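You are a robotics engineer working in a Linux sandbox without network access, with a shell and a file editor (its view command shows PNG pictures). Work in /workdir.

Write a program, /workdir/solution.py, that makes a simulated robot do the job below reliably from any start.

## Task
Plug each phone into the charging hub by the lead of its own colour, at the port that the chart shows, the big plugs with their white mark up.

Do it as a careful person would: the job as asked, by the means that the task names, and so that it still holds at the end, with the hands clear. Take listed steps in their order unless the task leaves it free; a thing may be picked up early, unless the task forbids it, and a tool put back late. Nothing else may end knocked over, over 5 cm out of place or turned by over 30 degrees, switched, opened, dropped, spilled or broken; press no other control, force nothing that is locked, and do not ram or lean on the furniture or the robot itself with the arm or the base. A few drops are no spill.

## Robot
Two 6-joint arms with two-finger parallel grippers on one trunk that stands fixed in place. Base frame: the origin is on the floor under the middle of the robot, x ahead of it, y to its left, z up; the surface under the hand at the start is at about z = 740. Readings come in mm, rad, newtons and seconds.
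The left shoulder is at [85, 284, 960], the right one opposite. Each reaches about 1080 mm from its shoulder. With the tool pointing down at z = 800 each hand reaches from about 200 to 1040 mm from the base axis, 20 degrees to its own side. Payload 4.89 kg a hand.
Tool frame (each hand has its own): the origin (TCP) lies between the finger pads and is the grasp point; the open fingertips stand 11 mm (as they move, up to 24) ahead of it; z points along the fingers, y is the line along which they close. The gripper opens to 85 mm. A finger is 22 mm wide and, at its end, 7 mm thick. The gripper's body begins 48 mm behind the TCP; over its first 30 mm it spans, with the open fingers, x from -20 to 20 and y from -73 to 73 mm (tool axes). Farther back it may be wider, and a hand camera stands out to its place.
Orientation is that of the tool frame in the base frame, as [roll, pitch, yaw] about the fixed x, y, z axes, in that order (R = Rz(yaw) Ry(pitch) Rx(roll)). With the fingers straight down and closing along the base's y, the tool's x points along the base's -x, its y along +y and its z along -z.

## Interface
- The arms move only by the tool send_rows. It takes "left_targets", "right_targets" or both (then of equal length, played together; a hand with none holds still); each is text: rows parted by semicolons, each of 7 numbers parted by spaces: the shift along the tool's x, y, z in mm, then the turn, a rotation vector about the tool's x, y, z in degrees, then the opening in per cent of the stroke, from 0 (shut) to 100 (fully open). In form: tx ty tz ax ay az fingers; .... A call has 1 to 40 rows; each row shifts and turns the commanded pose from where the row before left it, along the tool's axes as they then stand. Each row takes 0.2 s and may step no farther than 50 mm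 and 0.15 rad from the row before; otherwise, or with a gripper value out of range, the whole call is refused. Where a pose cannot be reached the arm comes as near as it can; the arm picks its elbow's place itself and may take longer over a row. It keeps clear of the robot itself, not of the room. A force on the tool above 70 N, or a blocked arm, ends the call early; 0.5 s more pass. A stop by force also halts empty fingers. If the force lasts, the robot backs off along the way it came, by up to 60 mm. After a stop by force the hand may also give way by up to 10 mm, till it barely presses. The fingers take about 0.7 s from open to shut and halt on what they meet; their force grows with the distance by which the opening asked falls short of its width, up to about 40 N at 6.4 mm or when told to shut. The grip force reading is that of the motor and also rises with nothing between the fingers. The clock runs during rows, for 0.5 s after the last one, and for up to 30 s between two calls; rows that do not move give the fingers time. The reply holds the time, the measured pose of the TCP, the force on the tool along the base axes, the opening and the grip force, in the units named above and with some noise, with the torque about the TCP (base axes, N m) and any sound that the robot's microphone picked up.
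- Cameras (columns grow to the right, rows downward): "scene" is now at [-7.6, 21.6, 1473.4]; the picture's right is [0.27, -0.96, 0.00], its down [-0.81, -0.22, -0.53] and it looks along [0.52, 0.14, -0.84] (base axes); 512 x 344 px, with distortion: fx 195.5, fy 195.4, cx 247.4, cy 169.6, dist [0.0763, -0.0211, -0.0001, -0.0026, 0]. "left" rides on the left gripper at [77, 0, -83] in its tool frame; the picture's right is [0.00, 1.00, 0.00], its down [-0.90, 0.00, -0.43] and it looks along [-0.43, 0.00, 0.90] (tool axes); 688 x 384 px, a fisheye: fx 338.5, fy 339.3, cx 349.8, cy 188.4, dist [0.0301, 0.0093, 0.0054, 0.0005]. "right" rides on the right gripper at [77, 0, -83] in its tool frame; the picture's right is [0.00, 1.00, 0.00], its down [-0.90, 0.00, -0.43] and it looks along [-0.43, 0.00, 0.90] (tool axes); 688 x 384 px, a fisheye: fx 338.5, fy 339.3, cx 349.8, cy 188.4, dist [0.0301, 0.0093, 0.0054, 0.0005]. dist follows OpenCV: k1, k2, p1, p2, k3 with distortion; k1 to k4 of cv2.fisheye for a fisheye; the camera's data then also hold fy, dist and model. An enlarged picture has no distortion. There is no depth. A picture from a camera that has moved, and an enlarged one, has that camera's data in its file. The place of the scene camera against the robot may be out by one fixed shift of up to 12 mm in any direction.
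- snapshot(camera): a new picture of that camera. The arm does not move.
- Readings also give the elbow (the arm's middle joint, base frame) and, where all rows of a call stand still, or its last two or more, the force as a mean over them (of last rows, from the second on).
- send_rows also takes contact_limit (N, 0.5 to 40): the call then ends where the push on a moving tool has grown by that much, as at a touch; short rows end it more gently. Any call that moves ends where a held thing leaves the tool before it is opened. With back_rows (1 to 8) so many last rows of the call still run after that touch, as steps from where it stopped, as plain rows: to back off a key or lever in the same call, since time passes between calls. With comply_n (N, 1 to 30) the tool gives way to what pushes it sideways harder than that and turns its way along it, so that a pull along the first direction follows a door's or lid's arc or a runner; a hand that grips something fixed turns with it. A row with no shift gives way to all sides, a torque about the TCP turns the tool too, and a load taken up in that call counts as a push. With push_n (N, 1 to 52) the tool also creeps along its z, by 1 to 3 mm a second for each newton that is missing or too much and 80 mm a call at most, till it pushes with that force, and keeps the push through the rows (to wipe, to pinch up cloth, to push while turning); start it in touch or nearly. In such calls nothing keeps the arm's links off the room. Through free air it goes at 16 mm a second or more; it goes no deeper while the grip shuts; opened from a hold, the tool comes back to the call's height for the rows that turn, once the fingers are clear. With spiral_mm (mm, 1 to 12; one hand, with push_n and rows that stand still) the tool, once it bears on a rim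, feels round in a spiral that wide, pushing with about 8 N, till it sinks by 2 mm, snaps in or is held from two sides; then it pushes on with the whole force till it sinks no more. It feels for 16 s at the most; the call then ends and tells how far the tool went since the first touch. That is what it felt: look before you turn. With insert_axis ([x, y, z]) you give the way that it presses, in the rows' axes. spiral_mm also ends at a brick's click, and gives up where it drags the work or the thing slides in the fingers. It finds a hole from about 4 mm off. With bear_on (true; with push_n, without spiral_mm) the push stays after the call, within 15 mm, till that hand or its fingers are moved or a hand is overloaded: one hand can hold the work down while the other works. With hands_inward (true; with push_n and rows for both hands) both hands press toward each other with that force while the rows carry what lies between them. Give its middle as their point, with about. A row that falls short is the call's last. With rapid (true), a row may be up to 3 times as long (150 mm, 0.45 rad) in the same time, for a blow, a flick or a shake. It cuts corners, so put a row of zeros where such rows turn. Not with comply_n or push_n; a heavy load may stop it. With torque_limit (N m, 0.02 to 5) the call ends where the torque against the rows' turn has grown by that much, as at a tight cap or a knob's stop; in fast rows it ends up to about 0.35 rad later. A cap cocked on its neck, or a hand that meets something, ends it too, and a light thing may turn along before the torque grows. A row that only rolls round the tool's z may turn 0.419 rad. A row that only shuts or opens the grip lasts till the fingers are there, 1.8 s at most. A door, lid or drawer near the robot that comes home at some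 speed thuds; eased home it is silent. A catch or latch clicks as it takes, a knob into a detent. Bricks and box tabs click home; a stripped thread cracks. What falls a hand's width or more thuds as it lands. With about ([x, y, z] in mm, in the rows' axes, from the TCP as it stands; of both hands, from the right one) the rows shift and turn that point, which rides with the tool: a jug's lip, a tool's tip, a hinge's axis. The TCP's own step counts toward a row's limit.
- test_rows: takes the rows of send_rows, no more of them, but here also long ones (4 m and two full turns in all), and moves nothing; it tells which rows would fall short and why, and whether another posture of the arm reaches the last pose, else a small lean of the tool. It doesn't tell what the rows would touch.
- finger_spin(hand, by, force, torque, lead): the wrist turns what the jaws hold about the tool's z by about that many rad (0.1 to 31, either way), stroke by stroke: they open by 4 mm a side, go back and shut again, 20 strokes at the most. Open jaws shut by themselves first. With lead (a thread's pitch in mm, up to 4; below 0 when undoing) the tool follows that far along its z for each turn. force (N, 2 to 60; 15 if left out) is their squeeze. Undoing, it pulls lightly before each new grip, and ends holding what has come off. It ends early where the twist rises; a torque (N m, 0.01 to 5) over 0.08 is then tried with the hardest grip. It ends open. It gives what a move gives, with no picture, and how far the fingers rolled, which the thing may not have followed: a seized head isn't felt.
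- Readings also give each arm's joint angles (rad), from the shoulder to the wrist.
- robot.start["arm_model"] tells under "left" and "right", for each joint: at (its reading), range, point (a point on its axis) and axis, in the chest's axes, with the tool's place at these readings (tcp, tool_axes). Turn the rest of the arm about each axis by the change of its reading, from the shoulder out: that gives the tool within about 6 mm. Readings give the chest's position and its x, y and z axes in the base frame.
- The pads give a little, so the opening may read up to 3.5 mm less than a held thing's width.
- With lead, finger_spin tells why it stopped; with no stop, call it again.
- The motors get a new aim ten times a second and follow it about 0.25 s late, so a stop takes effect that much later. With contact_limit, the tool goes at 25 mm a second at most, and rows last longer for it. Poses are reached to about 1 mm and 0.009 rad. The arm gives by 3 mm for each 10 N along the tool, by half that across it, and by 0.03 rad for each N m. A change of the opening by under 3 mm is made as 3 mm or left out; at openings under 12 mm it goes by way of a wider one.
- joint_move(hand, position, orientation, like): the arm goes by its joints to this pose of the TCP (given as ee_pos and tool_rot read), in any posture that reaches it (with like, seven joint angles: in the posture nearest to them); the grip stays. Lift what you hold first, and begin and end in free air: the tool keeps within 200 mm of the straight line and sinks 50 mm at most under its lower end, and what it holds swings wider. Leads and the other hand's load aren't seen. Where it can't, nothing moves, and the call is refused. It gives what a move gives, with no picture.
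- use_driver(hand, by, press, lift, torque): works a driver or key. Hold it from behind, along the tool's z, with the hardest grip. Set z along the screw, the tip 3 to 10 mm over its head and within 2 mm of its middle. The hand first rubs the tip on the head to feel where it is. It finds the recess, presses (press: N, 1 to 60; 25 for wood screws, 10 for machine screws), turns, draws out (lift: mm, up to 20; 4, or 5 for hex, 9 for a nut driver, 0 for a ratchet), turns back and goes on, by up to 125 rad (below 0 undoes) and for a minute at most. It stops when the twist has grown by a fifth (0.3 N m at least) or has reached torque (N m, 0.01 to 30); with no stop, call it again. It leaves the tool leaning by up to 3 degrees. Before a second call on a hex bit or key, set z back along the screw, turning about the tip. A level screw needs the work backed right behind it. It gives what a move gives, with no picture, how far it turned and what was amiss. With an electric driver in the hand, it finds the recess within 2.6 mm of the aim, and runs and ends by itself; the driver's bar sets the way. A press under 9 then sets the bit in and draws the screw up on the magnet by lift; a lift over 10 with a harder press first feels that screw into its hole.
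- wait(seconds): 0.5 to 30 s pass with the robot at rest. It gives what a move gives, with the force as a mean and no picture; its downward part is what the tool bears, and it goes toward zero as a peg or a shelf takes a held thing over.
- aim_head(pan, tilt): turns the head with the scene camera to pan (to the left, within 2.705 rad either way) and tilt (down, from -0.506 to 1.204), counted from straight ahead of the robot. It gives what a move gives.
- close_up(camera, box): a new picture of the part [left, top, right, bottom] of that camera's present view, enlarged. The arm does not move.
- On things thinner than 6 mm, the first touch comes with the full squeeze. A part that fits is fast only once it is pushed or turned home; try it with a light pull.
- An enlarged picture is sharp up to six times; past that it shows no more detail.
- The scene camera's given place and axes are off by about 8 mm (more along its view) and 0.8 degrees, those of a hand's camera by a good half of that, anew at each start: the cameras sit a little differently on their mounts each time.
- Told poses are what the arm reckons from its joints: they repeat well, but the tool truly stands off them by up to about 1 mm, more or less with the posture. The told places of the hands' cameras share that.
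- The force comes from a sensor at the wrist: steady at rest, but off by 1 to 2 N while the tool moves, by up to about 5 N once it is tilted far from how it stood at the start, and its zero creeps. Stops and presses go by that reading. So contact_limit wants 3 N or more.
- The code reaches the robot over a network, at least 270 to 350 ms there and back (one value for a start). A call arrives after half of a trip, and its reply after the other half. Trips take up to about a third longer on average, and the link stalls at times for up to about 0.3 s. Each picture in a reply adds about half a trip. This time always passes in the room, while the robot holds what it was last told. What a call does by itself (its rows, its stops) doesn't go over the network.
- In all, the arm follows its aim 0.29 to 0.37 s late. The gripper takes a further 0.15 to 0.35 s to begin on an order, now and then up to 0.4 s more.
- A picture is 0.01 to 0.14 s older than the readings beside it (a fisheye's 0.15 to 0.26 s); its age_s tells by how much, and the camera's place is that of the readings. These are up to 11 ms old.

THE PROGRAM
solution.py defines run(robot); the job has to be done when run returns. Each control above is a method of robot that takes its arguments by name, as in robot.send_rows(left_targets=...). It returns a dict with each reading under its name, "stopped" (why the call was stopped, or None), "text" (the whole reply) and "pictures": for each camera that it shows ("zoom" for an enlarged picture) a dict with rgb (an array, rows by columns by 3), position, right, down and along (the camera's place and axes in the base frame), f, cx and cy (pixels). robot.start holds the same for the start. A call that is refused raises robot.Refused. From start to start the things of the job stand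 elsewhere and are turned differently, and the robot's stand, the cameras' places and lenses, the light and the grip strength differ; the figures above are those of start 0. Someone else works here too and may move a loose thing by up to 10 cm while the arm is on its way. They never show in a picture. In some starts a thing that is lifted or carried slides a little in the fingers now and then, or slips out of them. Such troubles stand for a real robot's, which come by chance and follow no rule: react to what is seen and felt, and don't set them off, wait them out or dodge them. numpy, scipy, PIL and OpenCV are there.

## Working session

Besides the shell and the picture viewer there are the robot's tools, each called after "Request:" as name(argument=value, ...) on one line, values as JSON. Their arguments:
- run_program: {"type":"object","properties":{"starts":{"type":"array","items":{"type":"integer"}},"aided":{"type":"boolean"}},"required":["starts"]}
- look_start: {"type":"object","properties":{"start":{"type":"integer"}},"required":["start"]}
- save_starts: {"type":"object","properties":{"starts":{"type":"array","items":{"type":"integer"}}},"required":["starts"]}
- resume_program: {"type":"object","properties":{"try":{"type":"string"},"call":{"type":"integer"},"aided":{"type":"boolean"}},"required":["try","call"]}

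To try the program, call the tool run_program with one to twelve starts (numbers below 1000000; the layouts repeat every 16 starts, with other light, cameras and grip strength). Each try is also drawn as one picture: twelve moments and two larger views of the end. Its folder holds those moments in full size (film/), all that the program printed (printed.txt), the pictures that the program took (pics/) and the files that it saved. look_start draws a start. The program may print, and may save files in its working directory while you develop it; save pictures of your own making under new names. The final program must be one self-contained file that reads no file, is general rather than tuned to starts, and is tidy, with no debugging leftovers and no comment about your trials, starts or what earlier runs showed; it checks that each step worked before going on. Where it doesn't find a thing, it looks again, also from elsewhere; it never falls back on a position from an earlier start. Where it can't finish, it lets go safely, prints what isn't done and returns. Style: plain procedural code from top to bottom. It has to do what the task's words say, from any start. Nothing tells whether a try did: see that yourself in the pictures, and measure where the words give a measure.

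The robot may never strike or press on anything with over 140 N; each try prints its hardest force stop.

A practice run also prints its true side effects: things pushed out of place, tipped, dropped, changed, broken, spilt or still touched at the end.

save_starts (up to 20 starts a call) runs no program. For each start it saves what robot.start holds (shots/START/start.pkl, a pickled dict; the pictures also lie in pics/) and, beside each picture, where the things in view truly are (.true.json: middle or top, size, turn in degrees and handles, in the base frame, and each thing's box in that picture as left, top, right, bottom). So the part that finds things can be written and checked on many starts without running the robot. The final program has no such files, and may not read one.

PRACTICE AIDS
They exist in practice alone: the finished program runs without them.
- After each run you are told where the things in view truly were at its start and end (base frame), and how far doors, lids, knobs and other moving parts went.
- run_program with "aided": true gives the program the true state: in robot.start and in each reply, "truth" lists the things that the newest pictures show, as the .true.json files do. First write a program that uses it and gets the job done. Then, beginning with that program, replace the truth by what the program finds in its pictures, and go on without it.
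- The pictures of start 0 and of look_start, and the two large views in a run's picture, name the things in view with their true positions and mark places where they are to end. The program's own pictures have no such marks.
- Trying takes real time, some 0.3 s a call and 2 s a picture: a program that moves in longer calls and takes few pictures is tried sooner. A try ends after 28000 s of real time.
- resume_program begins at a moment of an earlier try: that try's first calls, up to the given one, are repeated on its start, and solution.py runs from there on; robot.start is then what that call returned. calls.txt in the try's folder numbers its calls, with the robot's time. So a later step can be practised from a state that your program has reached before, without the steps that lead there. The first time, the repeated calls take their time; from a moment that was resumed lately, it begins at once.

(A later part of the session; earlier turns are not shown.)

```bash
cd /workdir && cat src/e_setup.py src/f_find.py
```

```text
# ---------------------------------------------------------------- getting to know the table

def head_view(job, pan, tilt, box):
    """An enlarged view from the head; the box is in focal lengths from the picture's middle."""
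    keep_reply(job, job["robot"].aim_head(pan=pan, tilt=tilt))
    lens = job["robot"].start["pictures"]["scene"]
    return enlarge(job, "scene", np.array(box) * lens["f"] + [lens["cx"], lens["cy"]] * 2)


def digits_plane(row):
    return nudged(row, [DIGITS_BEHIND, 0, HUB_HEIGHT, 0, 0, 0])


def row_under(digits):
    return nudged(digits, [-DIGITS_BEHIND, 0, -HUB_HEIGHT, 0, 0, 0])


def find_hub(job):
    """Rough pose of the row frame, from the head."""
    for pan, tilt in ((0, 0.9), (0.3, 0.85), (-0.3, 0.85), (0, 0.7), (0, 1.1)):
        view = head_view(job, pan, tilt, [-0.62, -0.5, 0.62, 0.35])
        digits = find_digits(view, digits_plane(job["row"]), (220, 400), range(-24, 25, 4))
        if digits is not None:
            job["row"] = row_under(digits)
            return
    raise Stuck("the hub was not found")


def calibrate(job, hand):
    """Find how the hand's camera sits on its mount, and the row frame. Gives the shapes of the hub's numbers."""
    views, sightings, feet, glyphs = [], [], [], None
    for yaw, pitch, distance in CALIBRATION_VIEWS:
        plane = digits_plane(job["row"])
        put_camera(job, hand, plane[0] + plane[1] @ axes_of(yaw, pitch + 12) @ UP * distance, yaw, pitch)
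        view = look(job, hand, plane[0], 135)
        plane = find_digits(view, plane, (40, 45), range(-6, 7, 2))
        digits = plane and hub_digits(view, plane)
        if not digits:
            continue
        if not views:
            job["row"], glyphs = row_under(plane), [glyph for _, _, glyph in digits]
        views.append(view)
        sightings.append(np.array([middle for middle, _, _ in digits]))
        feet.append(np.array([foot for _, foot, _ in digits]))
        if len(views) >= 6:
            mount, middles, misfit = fit_mount(views, sightings)
            if misfit < 0.3:
                job["mount"][hand] = mount
                corrected = [dict(view, pose=nudged(view["told"], mount)) for view in views]
                ends = [crossing(corrected, [ray_point(old, new, points[i]) for old, new, points in zip(views, corrected, feet)])[0]
                        for i in (0, 4)]
                left = ends[0] - ends[1]
                job["row"] = row_under((middles.mean(axis=0), axes_of(np.degrees(np.arctan2(-left[0], left[1])))))
                return glyphs
    raise Stuck(f"the {hand} camera could not be calibrated on the hub")


def ray_point(old, new, point):
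    """Where a point that was found in a view lies once that view's pose is corrected."""
    return from_frame(new["pose"], to_frame(old["pose"], point))


def find_ports(job, glyphs):
    """Read the chart and note which socket of the hub each big plug belongs in."""
    head = job["robot"].start["pictures"]["scene"]["position"]
    for behind, height, half in ((200, 150, 0.33), (200, 170, 0.25), (250, 150, 0.42), (150, 120, 0.3), (300, 200, 0.5)):
        ray = from_frame(job["row"], [behind, 0, height]) - head
        pan, tilt = np.arctan2(ray[1], ray[0]), np.arctan2(-ray[2], np.hypot(ray[0], ray[1]))
        ports = read_chart(head_view(job, float(pan), float(tilt), np.array([-1, -0.68, 1, 0.68]) * half), glyphs)
        if ports:
            print("Chart:", ", ".join(f"{colour} {port + 1}" for colour, port in ports.items()))
            for colour, port in ports.items():
                job["sockets"][colour, "big"] = nudged(job["row"], [0, (2 - port) * PORT_PITCH, SOCKET_HEIGHT, 0, 0, 0])
            return
    raise Stuck("the chart could not be read")


def find_phones(job):
    """Note the socket of each colour's phone."""
    for hand, left, height in (("right", -230, 330), ("left", 190, 330), ("left", 0, 400), ("left", 330, 380), ("right", -330, 380)):
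        put_camera(job, hand, from_frame(job["row"], [-20, left, height]))
        view = look(job, hand, from_frame(job["row"], [60, left, PHONE_TOP]), 190)
        for colour in COLOURS:
            socket = job["sockets"].get((colour, "small")) or find_phone(view, colour, job["row"])
            if socket is not None:
                job["sockets"][colour, "small"] = socket
        if all((colour, "small") in job["sockets"] for colour in COLOURS):
            return


def measure_socket(job, hand, plug):
    """Exact pose of a plug's socket as this hand sees it, or None."""
    if (hand, plug) in job["measured"]:
        return job["measured"][hand, plug]
    socket = job["sockets"][plug]
    views, rims = [], []
    for offset in ([-125, 40, 150], [-125, -40, 150], [-140, 0, 130], [-110, 65, 160], [-110, -65, 160]):
        put_camera(job, hand, from_frame(socket, offset), pitch=12)
        view = look(job, hand, socket[0], 28)
        rim = find_rim(view, socket, plug[1], 9)
        for other, other_rim in zip(views, rims):
            point, miss = crossing([view, other], [rim, other_rim]) if rim is not None else (None, np.inf)
            if miss < 0.5 and np.linalg.norm(point - socket[0]) < 8:
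                job["measured"][hand, plug] = point, socket[1]
                return point, socket[1]
        if rim is not None:
            views.append(view)
            rims.append(rim)
    return None

# ---------------------------------------------------------------- finding the loose plugs

def seated_pose(socket, kind):
    return nudged(socket, [-PLUGS[kind]["half"][0], 0, 0, 0, 0, 0])


def short_of_home(socket, kind, pose):
    """How far a plug that stands in the socket has still to go; None if it is not in the socket."""
    offset, axes = chained(inverse(seated_pose(socket, kind)), pose)
    inside = -offset[0] < PLUGS[kind]["tongue"] and np.linalg.norm(offset[1:]) < 3 and axes.trace() > 2.9
    return -offset[0] if inside else None


def loose_kinds(job, colour):
    return [kind for kind in PLUGS if (colour, kind) not in job["seated"]]


def mate_of(plug):
    return plug[0], MATE[plug[1]]


def survey(job, hand):
    """Map the leads on the mat from above, and note where the loose plugs lie."""
    row = job["row"]
    plane, grid = nudged(row, [-175, -30, 4.5, 0, 0, 0]), grid_of(190, 470, 1.0)
    labels, free, white = (np.zeros(grid.shape[:2], np.uint8) for _ in range(3))
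    fixed = [from_frame(row, box_corners([1, -420, 0], [150, 420, PHONE_TOP + 2]))]
    fixed += [from_frame(seated_pose(job["sockets"][plug], plug[1]), box_corners([-18, -11, -6], [14, 11, 6]))
              for plug in job["seated"]]
    aside = SURVEY_SHIFTS[job["searches"] % len(SURVEY_SHIFTS)]
    put_camera(job, hand, from_frame(row, [-170, 30 * SIDE[hand] - 20, 450]) + aside, pitch=-15)
    for left in (290, -290, 0):
        view = look(job, hand, from_frame(plane, [0, left, 0]), 215)
        for piece in fixed:
            cv2.fillConvexPoly(view["labels"], cv2.convexHull(np.int32(project(view, piece))), 0)
        pale = np.uint8(view["rgb"].min(axis=2) > 0.7 * view["rgb"].max(axis=2))
        for whole, image in ((labels, view["labels"]), (free, view["mat"]), (white, pale)):
            part, covered = flattened(view, image, plane, grid)
            whole[covered] = part[covered]
    job["map"] = plane, grid, labels, cv2.morphologyEx(free, cv2.MORPH_CLOSE, np.ones((3, 3)))
    known, job["loose"] = job["loose"], {}
    for colour in COLOURS:
        kinds = loose_kinds(job, colour)
        spots = spot_plugs(labels, colour, plane, grid, len(kinds) + 2) if kinds else []
        spots.sort(key=lambda spot: 0.2 * sum(np.linalg.norm(spot[1][0] - miss) < 15 for miss in job["missed"]) - spot[0])
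        poses = [pose for _, pose in spots[:len(kinds)]]
        likeness = np.zeros((len(poses), len(kinds)))
        for (i, pose), (j, kind) in product(enumerate(poses), enumerate(kinds)):
            x, y, _ = np.moveaxis(abs(to_frame(pose, from_frame(plane, grid))), -1, 0)
            marked = white[(x < 7) & (y < 6)].sum() > 15
            stayed = (colour, kind) in known and np.linalg.norm((known[colour, kind][0] - pose[0])[:2]) < 15
            likeness[i, j] = 2 * (marked == (kind == "big")) + 3 * stayed
        for i, j in zip(*linear_sum_assignment(-likeness)):
            job["loose"][colour, kinds[j]] = poses[i]
    for plug in job["pushed"] - {*job["seated"], *job["loose"]}:
        job["loose"][plug] = seated_pose(job["sockets"][plug], plug[1])


def inspect(job, hand, colour, near):
    """Look closely at the plug near a pose. Gives its kind, its pose and a wider view from above, or None."""
    across = near[1][:, 1] * (1 if near[1][:, 1] @ [-1, 0.3 * SIDE[hand], 0] > 0 else -1)
    put_camera(job, hand, near[0] + 200 * UP, pitch=-14)
    above, around = look(job, hand, near[0], 50), look(job, hand, from_frame(near, [-45, 0, 0]), 115)
    for aside in (100 * across, -80 * across, -90 * near[1][:, 0]):
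        put_camera(job, hand, near[0] + 190 * UP + aside, pitch=-14 - max(aside[0], 0) / 8)
        found = measure_plug([above, look(job, hand, near[0], 50)], colour, loose_kinds(job, colour), near[0])
        if found:
            return *found, around
    job["missed"].append(near[0])
    return None


def is_seated(job, hand, plug):
    """Whether the plug is seen to sit all the way in its socket."""
    home = seated_pose(job["measured"].get((hand, plug), job["sockets"][plug]), plug[1])
    for aside in (0, 45, -45):
        put_camera(job, hand, from_frame(home, [-12, aside, 175]), pitch=-10)
        view = look(job, hand, from_frame(home, [-6, 0, 0]), 36)
        face = from_frame(home, box_corners([PLUGS[plug[1]]["half"][0] - 0.5, -40, -10], [60, 40, 10]))
        outline = outline_near(view, plug[0], home[0], [face])
        if len(outline) > 40:
            pose, explained = fit_plug([view], [outline], plug[1], home, [3, 2, 1, 2, 2, 3])
            if explained > 30:
                return -to_frame(home, pose[0])[0] < SEATED_GAP and (plug[1] == "small" or mark_shows(view, pose))
    return False


# ---------------------------------------------------------------- where to take hold and where to lay down

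def hits_row(job, hold, opening):
    """Whether the fingers or the links above them would meet the hub, a phone or a seated plug."""
    below = max(SOCKET_HEIGHT - to_frame(job["row"], hold[0])[2], 0)
    links = from_frame(level(hold), grid_of(12, opening / 2 + 12 + 0.5 * below, 2.0))
    fingers = from_frame(level(hold), grid_of(12, opening / 2 + 8 + 0.3 * below, 2.0))
    return to_frame(job["row"], links)[..., 0].max() > -1 or any(
        (abs(to_frame(job["sockets"][plug], fingers)[..., :2]) < [34, 9]).all(axis=-1).any() for plug in job["seated"])


def body_holds(kind, pose):
    """Ways to take a plug by its body: by its sides, or by its faces where it stands on edge."""
    yaw, pitch, roll = angles_of(pose[1])
    on_edge = ON_EDGE < abs(roll) < 180 - ON_EDGE
    turn = 90 * np.sign(roll) if on_edge else 180 * round(roll / 180)
    lean = np.clip(roll - turn, -12, 12) * (abs(roll - turn) > 5)
    axes = axes_of(yaw, np.clip(pitch, -25, 25), lean)
    span = 2 * abs(to_frame((pose[0], axes), from_frame(pose, plug_pieces(kind)[0]))).max(axis=0)
    ready = turn == 0 and abs(pitch) < 30
    return [{"pose": (from_frame(pose, [along, 0, 0]), axes), "opening": span[1] + play, "depth": span[2] / 2 + 2.5,
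             "width": 2 * PLUGS[kind]["half"][2 if on_edge else 1], "turn": turn, "back": -along, "ready": ready and -9 < along < 0}
            for alongs in ((-GRIP_BACK[kind], -4.5, -6.5, -8.5), (2, -12, 7, -16, 12, 16))
            for play in (7, 4.5) for along in alongs]


def cord_holds(job, strand):
    return [{"pose": place, "opening": 14.0, "depth": to_frame(job["row"], place[0])[2] + 3, "width": None, "turn": 0,
             "back": 25 + 4 * i, "ready": False} for i, (place, shows) in enumerate(strand[:-4]) if shows]


def choose_hold(job, part, pose, view):
    """The best way to take a lead at or behind a pose, with no other cord under or between the fingers; or None."""
    colour, kind = part
    itself = np.zeros_like(view["labels"])
    for piece in plug_pieces(kind)[:2] if kind in PLUGS else ():
        cv2.fillConvexPoly(itself, cv2.convexHull(np.int32(project(view, from_frame(pose, piece)))), 1)
    itself = cv2.dilate(itself, np.ones((2 * int(1.5 / pixel_size(view, pose[0])) + 1,) * 2)) & (view["labels"] == LABEL[colour])
    grid = grid_of(100, 100, 0.5) - [55, 0, 0]
    labels, _ = flattened(view, np.where(itself, 0, view["labels"]).astype(np.uint8), level(pose), grid)
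    points, own = from_frame(level(pose), grid[labels > 0]), labels[labels > 0] == LABEL[colour]
    strand = follow_cord(points[own], 0.25, pose, 130)
    on_strand = cdist(points, [from_frame(level(pose), [-21, 0, 0])] + [place[0] for place, _ in strand]).min(axis=1) < 5
    others = points[~(own & on_strand)]
    ahead, aside, _ = to_frame(level(pose), others).T
    holds = (body_holds(kind, pose) if kind in PLUGS else []) + cord_holds(job, strand)
    for hold in holds:
        x, y, _ = to_frame(level(hold["pose"]), others).T
        covered = (abs(x) < FINGER_WIDTH / 2 + 1) & (abs(y) < hold["opening"] / 2 + FINGER_THICKNESS + 0.5)
        hold["clutter"] = (max(covered.sum() / 4 - 6, 0) + 0.05 * max(hold["back"] - 60, 0)
                           + 12 * sum(np.linalg.norm(hold["pose"][0] - spot) < 5 for spot in job["refused"])
                           + 1000 * (hits_row(job, hold["pose"], hold["opening"]) or not in_reach(hold["pose"][0])))
        over = (x > 0) & (ahead < 26) & (abs(aside) < 11)
        hold["back_out"] = min(34 - ahead[over].min(), 50) if over.sum() > 20 else 0.0
    return min((hold for hold in holds if hold["clutter"] < MOST_CLUTTER), key=lambda hold: hold["clutter"], default=None)


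def clear_room(job, colour):
    """For each point of the map, how far it lies from the mat's edge and from all leads but the one of this colour."""
    _, _, labels, free = job["map"]
    own = cv2.dilate(np.uint8(labels == LABEL[colour]), np.ones((9, 9))) & np.isin(labels, (0, LABEL[colour]))
    return cv2.distanceTransform(np.pad(free | own, 1), cv2.DIST_L2, 5)[1:-1, 1:-1]


def room_at(job, room, pose, half):
    """The least room along a line through a pose."""
    plane, grid = job["map"][:2]
    pixels = grid[0, 0, :2] - to_frame(plane, from_frame(pose, np.outer([-1, -0.5, 0, 0.5, 1], [half, 0, 0])))[:, :2]
    return map_coordinates(room, pixels.T, order=1).min()


def clear_cord(job, colour):
    """A pose from which a clear stretch of a lead's cord runs backward, or None."""
    plane, grid, labels, _ = job["map"]
    room, own = clear_room(job, colour), labels == LABEL[colour]
    points, best = from_frame(plane, grid[own]), (-np.inf, None)
    shunned = job["missed"] + job["refused"] + [pose[0] for pose in job["loose"].values()]
    for point, clearance in zip(points[::10], room[own][::10]):
        near = points[np.linalg.norm(points - point, axis=1) < 16]
        _, spread, directions = np.linalg.svd(near - near.mean(axis=0), full_matrices=False)
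        score = min(clearance, 30) - 20 * sum(np.linalg.norm(point - spot) < 45 for spot in shunned)
        if len(near) > 60 and spread[0] > 4 * spread[1] and in_reach(point) and score > best[0]:
            x, y, _ = directions[0] * np.sign(directions[0][0])
            best = score, nudged((near.mean(axis=0), axes_of(np.degrees(np.arctan2(y, x)))), [30, 0, 0, 0, 0, 0])
    return best[1]


def heading_of(job, pose):
    return angles_of(job["row"][1].T @ pose[1])[0]


def bearing(job, start, end):
    x, y, _ = (end - start) @ job["row"][1]
    return np.degrees(np.arctan2(y, x))


def cord_root(socket):
    """Where the cord of a seated plug begins to bend, and which way it runs there."""
    return nudged(socket, [-60, 0, -SOCKET_HEIGHT, 0, 0, 180])


def mat_points(job, step):
    return [from_frame(job["row"], [x, y, 4]) for x in range(-268, -79, step) for y in range(-440, 381, step)]


def pick_cost(job, room, plug, pose):
    """How hard it will be to take a plug up from this pose and bring it to its socket."""
    reach = min(max(strain(hand, pose[0]) + 0.08, strain(hand, job["sockets"][plug][0])) for hand in HANDS)
    x, clearance = to_frame(job["row"], pose[0])[0], room_at(job, room, pose, 24)
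    return (2000 * max(reach - 1, 0) + 10 * max(34 - clearance, 0) + max(50 - clearance, 0)
            + 2 * max(-225 - x, x + 85, 0) + 8 * max(abs(heading_of(job, pose)) - 105, 0))


def free_place(job, hand, plug, root):
    """A clear place for a held plug to which its cord runs from a root the way it curls by itself; or None."""
    room, curl, places = clear_room(job, plug[0]), CURL[plug[1]], []
    for point in mat_points(job, 10):
        direction, distance = bearing(job, root[0], point), np.linalg.norm(point - root[0])
        bend = curl * wrapped(heading_of(job, root) - direction)
        if 25 < bend < 90 and 250 < distance + bend < 350 and strain(hand, point) < 0.97:
            place = point, job["row"][1] @ axes_of(direction - curl * min(bend, 50))
            places.append((pick_cost(job, room, plug, place) + 0.3 * abs(distance + bend - 310), place))
    return min(places, key=lambda place: place[0], default=(0, None))[1]


def landing(way, kind):
    """Where the hanging plug comes to lie when a lead that is held by this kind of plug is laid along a way."""
    return from_frame(way, [-62, -27 * CURL[kind], 0]), way[1] @ axes_of(180 + 15 * CURL[kind])


def ways_for(job, hand, yaws):
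    """Poses on the mat over which this hand can begin to lay a hanging lead, with x the way it is laid."""
    points = [point for point in mat_points(job, 12) if strain(hand, point + HANG_HEIGHT * UP) < 1]
    return product(points, [job["row"][1] @ axes_of(yaw) for yaw in yaws])


def way_to_socket(job, hand, colour):
    """The way along which to lay a lead whose big plug is on its way to the hub."""
    room, root = clear_room(job, colour), cord_root(job["sockets"][colour, "big"])[0]

    def cost(way):
        far = landing(way, "big")
        span, bend = np.linalg.norm(far[0] - root), heading_of(job, way) - bearing(job, far[0], root)
        misfit = 6 * max(abs(span - 270) - 30, 0) + 4 * max(abs(bend - 28) - 18, 0) + 0.2 * abs(span - 265) + 0.2 * abs(bend - 20)
        return misfit + (pick_cost(job, room, (colour, "small"), far) if misfit < 400 else 3000)

    return min(ways_for(job, hand, (45, 60, 75, 90, 110)), key=cost)


def way_to_rest(job, hand, colour, kind):
    """The way along which to lay a lead into a loop that lies with the mark up, and the place for the held plug."""
    room, curl, plans = clear_room(job, colour), CURL[kind], []
    for way in ways_for(job, hand, curl * np.array([75, 90, 105, 120, 135])):
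        far, end = landing(way, kind), (from_frame(way, [80, -185 * curl, 0]), way[1] @ axes_of(-115 * curl))
        x, y, _ = to_frame(job["row"], [far[0], end[0], from_frame(way, [150, -90 * curl, 0]), from_frame(way, [60, 0, 0])]).T
        cost = 6 * np.maximum(abs(x + 180) - [90, 90, 110, 110], 0).sum() + 10 * np.maximum(abs(y + 35) - 370, 0).sum()
        cost += 4000 * max(strain(hand, end[0]) - 0.97, 0)
        plans.append((cost + (pick_cost(job, room, (colour, "big"), end if kind == "big" else far) if cost < 300 else 3000), way, end))
    return min(plans, key=lambda plan: plan[0])[1:]
```

```bash
cd /workdir && cat src/g_work.py src/h_plan.py
```

```text
# ---------------------------------------------------------------- gripping and plugging in

def rise(job, hand):
    move(job, hand, [nudged(job["aim"][hand], [0, 0, -24, 0, 0, 0])], step=8, rest=0)
    move(job, hand, [raised(job["aim"][hand], job["row"][0][2] + TRAVEL_HEIGHT + TIP_AHEAD)], step=20, rest=0)


def let_go(job, hand):
    """Take the load off the arm, open the fingers a little and rise."""
    move(job, hand, [tool_pose(job["readings"], hand)], step=4, rest=1)
    move(job, hand, [], max(job["readings"][hand + "_width"] + 7, 14), rest=5)
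    rise(job, hand)


def grip(job, hand, part, pose, hold):
    """Take the lead as the hold says. Gives the pose of the part in the tool frame, or None."""
    place = hold["pose"]
    if not can_reach(job, hand, [tool_at(place, hold["depth"])]) or not travel(job, hand, tool_at(place, -34), hold["opening"]):
        return None
    view = look(job, hand, pose[0] if hold["width"] else place[0], 34)
    if hold["width"]:
        seen = measure_held(view, *part, tool_pose(job["readings"], hand), hold["opening"], pose)
        if seen is None or np.linalg.norm(seen[0] - pose[0]) > 4:
            return None
        place, pose = (place[0] + seen[0] - pose[0], place[1]), (seen[0], pose[1])
    elif (flattened(view, view["labels"], place, grid_of(8, 5, 0.5))[0] == LABEL[part[0]]).mean() < 0.15:
        job["refused"].append(place[0])
        return None
    if not move(job, hand, [tool_at(place, hold["depth"] - 13)], step=12, rest=0, contact_limit=4):
        move(job, hand, [tool_at(place, hold["depth"])], step=2.5, rest=0, contact_limit=3.5)
    move(job, hand, [nudged(job["aim"][hand], [0, 0, -0.6, 0, 0, 0])], rest=1)
    depth = TIP_AHEAD - to_frame(place, tool_pose(job["readings"], hand)[0])[2]
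    if depth < (1.0 if hold["ready"] else -1.5):
        job["refused"].append(place[0])
        rise(job, hand)
        return None
    move(job, hand, [], 0, rest=7)
    width = job["readings"][hand + "_width"]
    if not (abs(width - hold["width"]) < 1.6 if hold["width"] else 1.5 < width < 8):
        job["refused"].append(place[0])
        let_go(job, hand)
        return None
    job["width"] = width
    held = chained(inverse(tool_pose(job["readings"], hand)), pose)
    if not hold["width"]:
        return held
    return held[0] * [1, 0, 1], FINGERS_DOWN @ axes_of(0, angles_of(pose[1])[1] - angles_of(place[1])[1], hold["turn"])


def still_held(job, hand):
    return abs(job["readings"][hand + "_width"] - job["width"]) < 2


def hang(job, hand):
    """Lift the held lead till it hangs free of the others. Tells whether it does."""
    start = job["aim"][hand]
    axes = level((start[0], start[1] @ FINGERS_DOWN))[1] @ FINGERS_DOWN
    for x, aside in ((-130, 0), (-210, 0), (-130, 90), (-130, -90)):
        wish = np.clip(to_frame(job["row"], start[0])[1] + aside, -360, 280)
        tops = [from_frame(job["row"], [x, wish + SIDE[hand] * nearer, HANG_HEIGHT]) for nearer in range(0, 400, 20)]
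        top = min(tops, key=lambda point: max(strain(hand, point), 1))
        here = job["aim"][hand]
        stop = move(job, hand, [raised(here, start[0][2] + 50), (top, axes)], step=20, contact_limit=LIFT_FORCE)
        if not stop or not still_held(job, hand):
            return still_held(job, hand)
        move(job, hand, [raised((job["aim"][hand][0] - 50 * UP, job["aim"][hand][1]), start[0][2] + 50)], step=10)
    return False


def pay_out(job, hand, way, turn, length):
    """Set the hanging plug on the mat and tip it over by moving along the way. Tells whether the lead is still held."""
    yaw = np.clip(wrapped(angles_of(way[1])[0] + turn), -WRIST_RANGE, WRIST_RANGE)
    glide(job, hand, from_frame(way, [-10, 0, HANG_HEIGHT - 4]), yaw)
    goals = [(from_frame(way, [along, 0, length - along]), axes_of(yaw) @ FINGERS_DOWN) for along in (-10, 140)]
    return still_held(job, hand) and not move(job, hand, goals, step=12, rest=0) and still_held(job, hand)


def carry(job, hand, goal):
    """Carry what is held over the leads till the tool is at the goal. Gives the reason if it was stopped."""
    height = job["row"][0][2] + CARRY_HEIGHT + TIP_AHEAD
    return move(job, hand, [raised(job["aim"][hand], height), raised(goal, height), goal], step=20, contact_limit=8)


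def lay_down(job, hand, held, place):
    """Lay the held part on a place and let go."""
    axes = place[1] @ axes_of(-angles_of(FINGERS_DOWN @ held[1])[0]) @ FINGERS_DOWN
    goal = place[0] - axes @ held[0], axes
    if carry(job, hand, (goal[0] + 12 * UP, axes)):
        here = job["aim"][hand]
        goal = np.array([*here[0][:2], goal[0][2]]), here[1]
    move(job, hand, [goal], step=4, rest=0, contact_limit=3.5)
    move(job, hand, [(job["aim"][hand][0] + UP, job["aim"][hand][1])], rest=1)
    let_go(job, hand)


def held_pose(job, hand, plug, held):
    """The held plug's pose in the tool frame as the camera shows it now; None if it cannot be plugged in so."""
    tool = tool_pose(job["readings"], hand)
    expected = chained(tool, held)
    view = look(job, hand, from_frame(expected, [-3, 0, 0]), 30)
    pose = measure_held(view, *plug, tool, job["readings"][hand + "_width"], expected)
    if pose is None or plug[1] == "big" and not mark_shows(view, pose):
        return None
    point, axes = chained(inverse(tool), pose)
    pitch = angles_of(FINGERS_DOWN @ axes)[1]
    if PLUGS[plug[1]]["half"][0] - point[0] < FINGER_WIDTH / 2 + 1 or abs(pitch) > 15:
        return None
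    return point, FINGERS_DOWN @ axes_of(pitch=pitch)


def tool_for(plug, held, socket, depth, aside=(0, 0)):
    """The tool's pose with the held plug's tip this deep in the socket."""
    tip = PLUGS[plug[1]]["half"][0] + PLUGS[plug[1]]["tongue"]
    return chained(nudged(socket, [depth - tip, *aside, 0, 0, 0]), inverse(held))


def line_up(job, hand, plug, held, socket, aside):
    """Bring the held plug's tip just before its socket. Gives the aim that makes up for the arm's error."""
    before = tool_for(plug, held, socket, -3, aside)
    move(job, hand, [before], step=6)
    aside = aside + 0.7 * ((before[0] - tool_pose(job["readings"], hand)[0]) @ socket[1])[1:]
    move(job, hand, [tool_for(plug, held, socket, -2, aside)], rest=0)
    return aside


def push_home(job, hand, plug, held, socket, aside=(0, 0)):
    """Push the held plug into its socket, gently at first. Tells whether it went home."""
    tongue = PLUGS[plug[1]]["tongue"]
    job["heard"].discard("snap")
    job["pushed"].add(plug)
    for force, least in ((14, 0.8), (26, 2.5), (38, tongue - 1)):
        move(job, hand, [tool_for(plug, held, socket, tongue + 3 + 0.35 * force, aside)], step=1.2, rest=1, contact_limit=force)
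        depth = (tool_pose(job["readings"], hand)[0] - tool_for(plug, held, socket, 0)[0]) @ socket[1][:, 0]
        if "snap" in job["heard"]:
            return True
        if depth < least:
            move(job, hand, [tool_for(plug, held, socket, -14, aside)], step=3)
            return False
    return True


def plug_in(job, hand, plug, held, socket):
    """Carry the held plug to its socket and push it home. Tells whether it went home."""
    if carry(job, hand, tool_for(plug, held, socket, -14)):
        return False
    for aside in AIMS:
        held = still_held(job, hand) and held_pose(job, hand, plug, held)
        if not held:
            return False
        if push_home(job, hand, plug, held, socket, line_up(job, hand, plug, held, socket, np.array(aside))):
            return True
    return False


def find_part(job, hand, part, near):
    """Look closely at a plug or a stretch of cord. Gives its pose and a wide view of it, or None."""
    colour, kind = part
    if kind == "cord":
        job["missed"].append(near[0])
        put_camera(job, hand, from_frame(near, [-45, 0, 200]), pitch=-14)
        return near, look(job, hand, from_frame(near, [-45, 0, 0]), 115)
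    found = inspect(job, hand, colour, near)
    if found and found[0] != kind:
        job["loose"][part] = job["loose"].get(mate_of(part), job["sockets"][part])
        job["loose"][mate_of(part)] = found[1]
        job["faults"][part] -= 0.7
        return None
    return found and found[1:]


def take(job, hand, part, near, undo):
    """Look closely at a part of a lead, grip it and draw it free. Gives the hold and the part's pose in the tool frame, or None."""
    colour, kind = part
    found = find_part(job, hand, part, near)
    if not found:
        return None
    pose, view = found
    short = short_of_home(job["measured"].get((hand, part), job["sockets"][part]), kind, pose) if kind in PLUGS else None
    if short is not None and short < SEATED_GAP and not undo:
        job["seated"][part] = hand
        return None
    if kind == "big":
        job["rolls"][colour] = angles_of(pose[1])[2]
    hold = choose_hold(job, part, pose, view)
    if hold is None or kind == "big" and abs(job["rolls"][colour]) > (135 if mate_of(part) in job["seated"] else ON_EDGE):
        job["faults"][part] += 1
        return None
    job["unchecked"] = set(job["seated"])
    held = grip(job, hand, part, pose, hold)
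    if held is None:
        job["faults"][hand, part] += 1
        return None
    distance, force = (hold["back_out"], LIFT_FORCE) if short is None else (26, 40)
    move(job, hand, [nudged(job["aim"][hand], [distance, 0, 0, 0, 0, 0])], step=4, rest=0, contact_limit=force)
    return hold, held


def lay_out(job, hand, part, hold, to_socket):
    """Lift the held lead free of the others and land its far end, with the white mark up.

    Gives the way that it was laid and, unless the held end goes to its socket, a place for that end; or None.
    """
    colour, kind = part
    upside_down = kind == "small" and abs(wrapped(job["rolls"][colour] + hold["turn"])) > 100
    turn = wrapped(180 * upside_down - hold["turn"])
    way, end = (way_to_socket(job, hand, colour), None) if to_socket else way_to_rest(job, hand, colour, kind if kind in PLUGS else "small")
    if not hang(job, hand):
        return None
    job["rolls"][colour] = 0
    for name in (*PLUGS, "cord"):
        job["faults"][colour, name] = 0
    return (way, end) if pay_out(job, hand, way, turn, HANGING_LENGTH - max(hold["back"] - 25, 0)) else None


def handle(job, part, near):
    """Take a lead by a plug or by its cord, and bring it a step nearer to being plugged in. Gives the hand that did it.

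    What cannot be plugged in as it is held is laid on a clear place. A seated plug is pulled out to begin its lead anew.
    """
    undo = job["seated"].pop(part, None)
    kinds = loose_kinds(job, part[0])
    hand = part[1] == kinds[0] and (undo or best_hand(job, part, [near, job["sockets"][part]]))
    socket = measure_socket(job, hand, part) if hand else None
    hand = hand or undo or best_hand(job, part, [near]) or min(HANDS, key=lambda hand: strain(hand, near[0]))
    hold, held = take(job, hand, part, near, undo) or (None, None)
    if hold is None:
        if undo:
            job["seated"][part] = undo
        return hand
    to_socket, place = socket is not None and hold["ready"], None
    if len(kinds) == 1:
        root = cord_root(job["sockets"][mate_of(part)])
    elif laid := lay_out(job, hand, part, hold, to_socket):
        root, place = laid
    else:
        to_socket, place = False, level(nudged(near, [-80 * bool(undo), 0, 0, 0, 0, 0]))
    if to_socket and plug_in(job, hand, part, held, socket):
        let_go(job, hand)
        if is_seated(job, hand, part):
            job["seated"][part] = hand
    elif still_held(job, hand):
        lay_down(job, hand, held, place or free_place(job, hand, part, root) or level(near))
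    else:
        let_go(job, hand)
    return hand

# ---------------------------------------------------------------- the order of work

def finished_cord(job, colour):
    """Roughly where a lead's cord will lie once both of its plugs are in."""
    big, small = (to_frame(job["row"], job["sockets"][colour, kind][0])[1] for kind in PLUGS)
    share = np.linspace(0, 1, 60)
    depth = 35 + 0.85 * np.sqrt(max(CORD_LENGTH ** 2 - (big - small) ** 2, 0)) / 2 * np.sin(np.pi * share)
    left = big + (small - big) * (share - 0.5 * np.sin(2 * np.pi * share) / (2 * np.pi))
    return from_frame(job["row"], np.c_[-depth, left, 0 * share])


def hindrance(job, first, second):
    """How hard it makes it to get at the big plugs if one lead is done before another."""
    plane, grid, labels, _ = job["map"]
    cost = 0.0
    for colour, cord, reach in ((first, from_frame(plane, grid[labels == LABEL[second]]), 21), (second, finished_cord(job, first), 32)):
        if (colour, "big") in job["loose"]:
            gaps = np.linalg.norm((cord - job["loose"][colour, "big"][0])[:, :2], axis=1)
            cost += 1 / (1 + (gaps.min(initial=1000) / reach) ** 6)
    return cost


def next_lead(job):
    """The colour to work on, or None. A lead that is begun is finished first, unless it has long given trouble."""
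    plane, grid, labels, _ = job["map"]
    colours = [colour for colour in COLOURS if (colour, "small") in job["sockets"] and loose_kinds(job, colour)
               and job["tries"][colour] < MOST_TRIES and (labels == LABEL[colour]).sum() > 100]
    on_top = cords_on_top(labels)
    costs = {pair: hindrance(job, *pair) + 0.6 * (pair[::-1] in on_top) for pair in permutations(colours, 2)}
    urgency = {colour: 10 * (len(loose_kinds(job, colour)) == 1) - 15 * (job["tries"][colour] // 8) for colour in colours}
    order = min(permutations(colours), key=lambda order: sum(costs[pair] for pair in combinations(order, 2))
                + sum(place * urgency[colour] for place, colour in enumerate(order)))
    return order[0] if order else None


def next_part(job, colour):
    """Where to take a lead and where that is, or None: by the plug that is to go in next, unless that keeps failing."""
    kinds, options = loose_kinds(job, colour), []
    for kind in PLUGS:
        plug = colour, kind
        if plug in job["seated"]:
            options.append((3.5, plug, seated_pose(job["sockets"][plug], kind)))
        elif plug in job["loose"]:
            options.append((0 if kind == kinds[0] else 1.5, plug, job["loose"][plug]))
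    cord = clear_cord(job, colour) if len(kinds) == 2 else None
    if cord:
        options.append((3.2, (colour, "cord"), cord))
    return min(options, key=lambda option: option[0] + job["faults"][option[1]])[1:] if options else None


def check_seated(job):
    """Look again at the seated plugs that the work since may have pulled at."""
    job["heard"].discard("pop")
    for plug in sorted(job["unchecked"], key=lambda plug: (job["seated"][plug] != job["working"], job["sockets"][plug][0][1])):
        if not is_seated(job, job["seated"][plug], plug):
            del job["seated"][plug]
    job["unchecked"] = set()


def plug_all(job):
    hand = "right"
    while True:
        if "pop" in job["heard"] or len(job["seated"]) == len(job["sockets"]):
            check_seated(job)
        if len(job["seated"]) == len(job["sockets"]):
            return
        for _ in SURVEY_SHIFTS:
            survey(job, hand)
            colour = next_lead(job)
            if colour and all((colour, kind) in job["loose"] for kind in loose_kinds(job, colour)):
                break
            job["searches"] += 1
        if colour is None:
            check_seated(job)
            return
        job["tries"][colour] += 1
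        step = next_part(job, colour)
        if step:
            job["faults"][step[0]] += 1
            hand = handle(job, *step)


def run(robot):
    job = new_job(robot)
    try:
        for hand in HANDS:
            park(job, hand)
        find_hub(job)
        for hand in HANDS:
            glyphs = calibrate(job, hand)
        find_phones(job)
        park(job, job["working"])
        find_ports(job, glyphs)
        plug_all(job)
    except (Stuck, robot.Refused) as reason:
        print("Stopped:", reason)
        if job["working"]:
            let_go(job, job["working"])
    if job["working"]:
        park(job, job["working"])
    missing = [f"{kind} {colour}" for colour in COLOURS for kind in PLUGS if (colour, kind) not in job["seated"]]
    print("Not plugged in: " + ", ".join(missing) if missing else "All ten plugs are in.")
```

```bash
cd /workdir && cat src/z_dev.py x3.py x2.py ed.py build.sh log.sh
```

```text
# ================= development tail
import time as _time, pickle as _pickle, traceback as _tb
np.set_printoptions(precision=1, suppress=True, linewidth=200)
_LOG = open("dev.txt", "w")
_J = {}
def _p(*a):
    t = _J["job"]["readings"]["time"] if "job" in _J else 0
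    print("%6.1f" % t, *a, file=_LOG, flush=True)
def _fmt(x):
    if isinstance(x, tuple) and len(x) == 2 and isinstance(x[1], np.ndarray) and x[1].shape == (3, 3):
        ax = x[1] if x[1][2, 2] > -0.3 or x[1][1, 1] < 0 else FINGERS_DOWN @ x[1]
        p = x[0] if abs(x[0][2]) < 100 or "job" not in _J else to_frame(_J["job"]["row"], x[0])
        return "<%s %s>" % (p, np.array(angles_of(ax)))
    if isinstance(x, dict):
        return "{..}" if "rgb" in x or "robot" in x else "{" + ", ".join("%s:%s" % (_fmt(k), _fmt(v)) for k, v in x.items()) + "}"
    if isinstance(x, (tuple, list)):
        return "(" + " ".join(_fmt(i) for i in x) + ")"
    if isinstance(x, float):
        return "%.2f" % x
    if isinstance(x, np.ndarray) and x.size > 12:
        return "[..]"
    return str(x)
def _wrap(name, pre=False):
    if name not in globals():
        return
    f = globals()[name]
    def g(*a, **k):
        if pre:
            _p(">>", name, _fmt(a[1:]))
        r = f(*a, **k)
        _p("  ", name, _fmt([x for x in a if isinstance(x, str) or isinstance(x, tuple) and isinstance(x[0], str)]), "->", _fmt(r))
        return r
    globals()[name] = g
for _n in ("measure_socket", "inspect", "grip", "carry", "held_pose", "push_home", "choose_hold", "is_seated", "plug_in", "hang", "pay_out", "can_reach"):
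    _wrap(_n)
for _n in ("lay_down", "handle"):
    _wrap(_n, True)
_move = move
def move(job, hand, goals, opening=None, **k):
    r = _move(job, hand, goals, opening, **k)
    R = job["readings"]
    if k.get("contact_limit", 0) > 9 or r or opening == 0 or k.get("step", 40) == 6:
        t = tool_pose(R, hand)
        _p("       mv", hand[0], to_frame(job["row"], t[0]), "err", (t[0] - goals[-1][0]) if goals else "", "F", np.array(R[hand + "_ft_force"]), "w", R[hand + "_width"], k.get("contact_limit"), (r or "").replace("the force on the tool changed by as much as was asked; the commanded pose now lies on the row's line, as far along as the tool got", "limit")[:90], [l for l in R["text"].splitlines() if l.startswith("heard")] or "")
    elif "heard" in R["text"]:
        _p("       heard", [l for l in R["text"].splitlines() if l.startswith("heard")])
    return r
_new_job = new_job
def new_job(robot):
    _J["job"] = _new_job(robot)
    _J["n"] = 0; _J["views"] = []
    return _J["job"]
_enlarge = enlarge
def enlarge(job, camera, box):
    v = _enlarge(job, camera, box)
    _J["views"].append({"cam": camera, "told": v["told"], "pose": v["pose"], "f": v["f"], "centre": v["centre"], "time": job["readings"]["time"],
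                        "tool": None if camera == "scene" else tool_pose(job["readings"], camera), "width": job["readings"].get(camera + "_width")})
    _p("       pic", len(_J["views"]) - 1)
    return v
_calibrate = calibrate
def calibrate(job, hand):
    r = _calibrate(job, hand)
    _p("calibrated", hand, np.round(job["mount"][hand], 2).tolist(), job["row"][0], "%.2f" % angles_of(job["row"][1])[0])
    return r
_survey = survey
def survey(job, *a, **k):
    r = _survey(job, *a, **k)
    plane, grid, lab = job["map"][:3]
    im = np.array([[40, 40, 40], [0, 0, 255], [0, 140, 255], [0, 255, 255], [255, 80, 0], [255, 0, 160]], np.uint8)[lab]
    h, w = (np.array(lab.shape) - 1) // 2
    for plug, p in job["loose"].items():
        px = [(int(w - a[1]), int(h - a[0])) for a in to_frame(plane, [p[0], p[0] + p[1][:, 0] * 25])]
        cv2.line(im, px[0], px[1], (255, 255, 255), 1); cv2.putText(im, plug[1][0].upper(), (px[0][0] + 10, px[0][1]), 0, .5, (255, 255, 255))
    for plug in job["seated"]:
        a = to_frame(plane, job["sockets"][plug][0])
        cv2.putText(im, plug[0][0].upper(), (int(w - a[1]) - 5, 14), 0, .5, (255, 255, 255))
    cv2.putText(im, "%d t=%.0f" % (_J["n"], job["readings"]["time"]), (5, im.shape[0] - 8), 0, .7, (255, 255, 255), 2)
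    cv2.imwrite("map_%02d.png" % _J["n"], im)
    _p("survey", _J["n"], " ".join("%s.%s%s" % (k[0][:3], k[1][0], np.r_[to_frame(job["row"], p[0])[:2], angles_of(p[1])[0]].round().astype(int)) for k, p in job["loose"].items()))
    _pickle.dump({k: job[k] for k in ("row", "sockets", "map", "loose", "seated", "tries", "faults") if k != "map"} | {"map": (plane, None, *job["map"][2:])}, open("state_%02d.pkl" % _J["n"], "wb"))
    _J["n"] += 1
    return r
_way_to_socket, _way_to_rest = way_to_socket, way_to_rest
def way_to_socket(*a):
    way = _way_to_socket(*a)
    _p("expect far", _fmt(landing(way, "big")))
    return way
def way_to_rest(*a):
    way, end = _way_to_rest(*a)
    _p("expect far", _fmt(landing(way, a[-1])))
    return way, end
_run = run
def run(robot):
    try:
        _run(robot)
    except Exception:
        _p(_tb.format_exc()); print(_tb.format_exc()[-600:])
    job = _J["job"]
    survey(job, "right")
    park(job, "right")
    _pickle.dump({"views": _J["views"], **{k: job[k] for k in ("row", "sockets", "mount", "measured", "camera")}}, open("dev.pkl", "wb"))
    print("time", job["readings"]["time"], "seated", len(job["seated"]), "tries", {k[:3]: v for k, v in job["tries"].items() if v > 2})

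# ================= experiment: turning leads over
def lift_to(job, hand, height):
    global HANG_HEIGHT
    old, HANG_HEIGHT = HANG_HEIGHT, height
    ok = hang(job, hand)
    HANG_HEIGHT = old
    return ok

def by_middle(job, colour, pose, want, lean):
    plane, grid, labels, _ = job["map"]
    strand = follow_cord(from_frame(plane, grid[labels == LABEL[colour]]), 1.0, pose, 250)
    room = clear_room(job, colour)
    cands = [(abs(25 + 4 * i - 200) * 0.3 - min(room_at(job, room, p, 10), 22) + 100 * (not in_reach(p[0])), 25 + 4 * i, p) for i, (p, shows) in enumerate(strand) if shows and i > 30]
    if not cands:
        return "no strand"
    _, s, mid = min(cands, key=lambda c: c[0])
    sign = -1 if abs(angles_of(mid[1])[0]) > 65 and abs(wrapped(angles_of(mid[1])[0] + 180)) < 115 else 1
    mid = nudged(mid, [0, 0, -2, 0, 0, 180 * (sign < 0)])
    hand = best_hand(job, (colour, "cord"), [mid]) or "right"
    part = colour, "cord"
    near, view = find_part(job, hand, part, nudged(mid, [27, 0, 0, 0, 0, 0]))
    hold = choose_hold(job, part, near, view)
    if hold is None:
        return "no hold"
    s += sign * (hold["back"] - 27)
    if grip(job, hand, part, near, hold) is None:
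        return "no grip"
    plans = []
    for point, m in product(mat_points(job, 12), range(-180, 180, 15)):
        h = wrapped(m - 90 * sign * want)
        if abs(h) > 120 or abs(wrapped(m + 180)) > 105:
            continue
        end = point, job["row"][1] @ axes_of(m)
        big = from_frame(end, [40 - s, -50 * want, 0]), end[1] @ axes_of(180)
        x, y, _ = to_frame(job["row"], [big[0], from_frame(end, [-170, 55 * want, 0]), from_frame(end, [-20, 50, 0]), from_frame(end, [-20, -50, 0])]).T
        cost = 6 * np.maximum(abs(x + 180) - [90, 100, 110, 110], 0).sum() + 10 * np.maximum(abs(y + 35) - 370, 0).sum()
        cost += 4000 * max(strain(hand, point) - 0.97, 0) + 4000 * max(strain(hand, from_frame(end, [-200, 0, 290])) - 0.99, 0)
        plans.append((cost + (pick_cost(job, room, (colour, "big"), big) if cost < 100 else 3000), end, big, h))
    _, end, big, h = min(plans, key=lambda p: p[0])
    leg = max(s, 400 - s) + 30
    if not lift_to(job, hand, leg + 70):
        lay_down(job, hand, (np.array([0, 0, 21.0]), FINGERS_DOWN), level(mid))
        return "no hang"
    h += angles_of(job["row"][1])[0]
    glide(job, hand, from_frame(end, [-leg + 5, 0, leg + 60]), h)
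    axes = axes_of(h) @ FINGERS_DOWN
    tilt = Rotation.from_rotvec(end[1][:, 1] * lean, degrees=True).as_matrix()
    move(job, hand, [(from_frame(end, [-leg + 5, 0, leg + 10]), axes), (from_frame(end, [-25, 0, 55]), tilt @ axes)], step=12, rest=0)
    move(job, hand, [(from_frame(end, [0, 0, 36]), tilt @ axes)], step=4, rest=1, contact_limit=5)
    let_go(job, hand)
    job["loose"][colour, "big"] = big
    job["loose"][colour, "small"] = from_frame(end, [-160, 50 * want, 0]), big[1]
    return "s=%d sign=%d expect %s" % (s, sign, _fmt(big))

def by_small(job, colour, want, lean):
    part = colour, "small"
    if part not in job["loose"]:
        return "no small"
    hand = best_hand(job, part, [job["loose"][part]]) or "right"
    hold, held = take(job, hand, part, job["loose"][part], None) or (None, None)
    if hold is None:
        return "no hold"
    CURL["small"] = -want
    way, end = way_to_rest(job, hand, colour, "small")
    far = landing(way, "small")
    CURL["small"] = -1
    turn = wrapped(180 - hold["turn"])
    if not hang(job, hand):
        lay_down(job, hand, held, level(job["loose"][part]))
        return "no hang"
    yaw = np.clip(wrapped(angles_of(way[1])[0] + turn), -WRIST_RANGE, WRIST_RANGE)
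    shifted = way[0] - 70 * way[1][:, 0] + 70 * axes_of(yaw)[:, 0], way[1]
    pay_out(job, hand, shifted, turn, HANGING_LENGTH - max(hold["back"] - 25, 0))
    end = from_frame(way, [10, 165 * want, 0]), way[1] @ axes_of(150 * want)
    axes = end[1] @ axes_of(roll=lean * want) @ FINGERS_DOWN
    carry(job, hand, (end[0] + (12 + 0.5 * lean) * UP - axes @ held[0], axes))
    let_go(job, hand)
    job["loose"][colour, "big"], job["loose"][part] = far, end
    return "b=%d t=%d expect %s" % (hold["back"], hold["turn"], _fmt(far))

def big_now(job, colour):
    for _ in range(2):
        if (colour, "big") not in job["loose"]:
            return None
        near = job["loose"][colour, "big"]
        found = find_part(job, min(HANDS, key=lambda h: strain(h, near[0])), (colour, "big"), near)
        if found:
            return found[0]

def plug_all(job):
    count = int(job["row"][0][1] * 1000) % 4
    survey(job, "right")
    for colour in ("blue", "yellow"):
        pose = big_now(job, colour)
        for _ in range(4):
            if pose is None:
                break
            want = 1 if abs(angles_of(pose[1])[2]) > 90 else -1
            name = ("mid0", "small0", "mid0", "small50")[count % 4]
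            count += 1
            text = by_middle(job, colour, pose, want, 0) if name == "mid0" else by_small(job, colour, want, 50 * (name == "small50"))
            survey(job, job["working"] or "right")
            pose = big_now(job, colour)
            got = None if pose is None else np.r_[to_frame(job["row"], pose[0]), angles_of(pose[1])].round()
            ok = pose is not None and abs(wrapped(got[5] - 180 * (want < 0))) < 20
            _p("RESULT", name, "OK  " if ok else "FAIL", "map", _J["n"] - 1, colour, want, text, "got", got)

# ================= experiment: turn two leads over first
_plug_all = plug_all
def plug_all(job):
    for colour in ("blue", "yellow"):
        survey(job, "right")
        if (colour, "small") not in job["loose"]:
            continue
        CURL["small"] = 1
        job["rolls"][colour] = 180
        handle(job, (colour, "small"), job["loose"][colour, "small"])
        CURL["small"] = -1
        job["rolls"][colour] = 0
    job["loose"] = {}
    _plug_all(job)
def sub(path, old, new):
    s = open(path).read()
    assert s.count(old) == 1, (path, old[:60], s.count(old))
    open(path, "w").write(s.replace(old, new))
def cut(path, start, end=None, new=""):
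    s = open(path).read()
    i = s.index(start); j = s.index(end, i) if end else len(s)
    open(path, "w").write(s[:i] + new + s[j:])
A, B, C, D, E, F, G, H, Z = ("src/%s.py" % n for n in "a_head b_see c_plug d_move e_setup f_find g_work h_plan z_dev".split())
#!/bin/bash
cd /workdir
if [ "$1" = final ]; then cat src/[a-y]_*.py > solution.py; else cat src/[a-z]_*.py > solution.py; fi
python3 -m py_compile solution.py && (python3 -m pyflakes solution.py 2>/dev/null | grep -v redefinition; wc -l solution.py)
#!/bin/bash
# compact log: log.sh RUN [from] [to]
awk -v a=${2:-0} -v b=${3:-99999} '$1+0>=a && $1+0<=b' runs/$1/dev.txt | grep -v " pic \|measure_socket.*<\|  handle \| survey \|lay_down.*-> None\|carry.*None\|plug_in\|None  $\|3.5 stopped.*limit" | sed -e 's/stopped in row \([0-9]*\) ([a-z]* hand)/r\1/; s/  */ /g; s/\[ /[/g; s/ \]/]/g; s/\. / /g; s/\.\]/]/g; s/opening/op/; s/depth:[0-9.]*, //; s/{\.\.}//; s/(right (\([a-z]*\) \([a-z]*\)))/R/; s/(left (\([a-z]*\) \([a-z]*\)))/L/; s/choose_hold (([a-z ]*))/hold/' | cut -c1-${4:-190}
```

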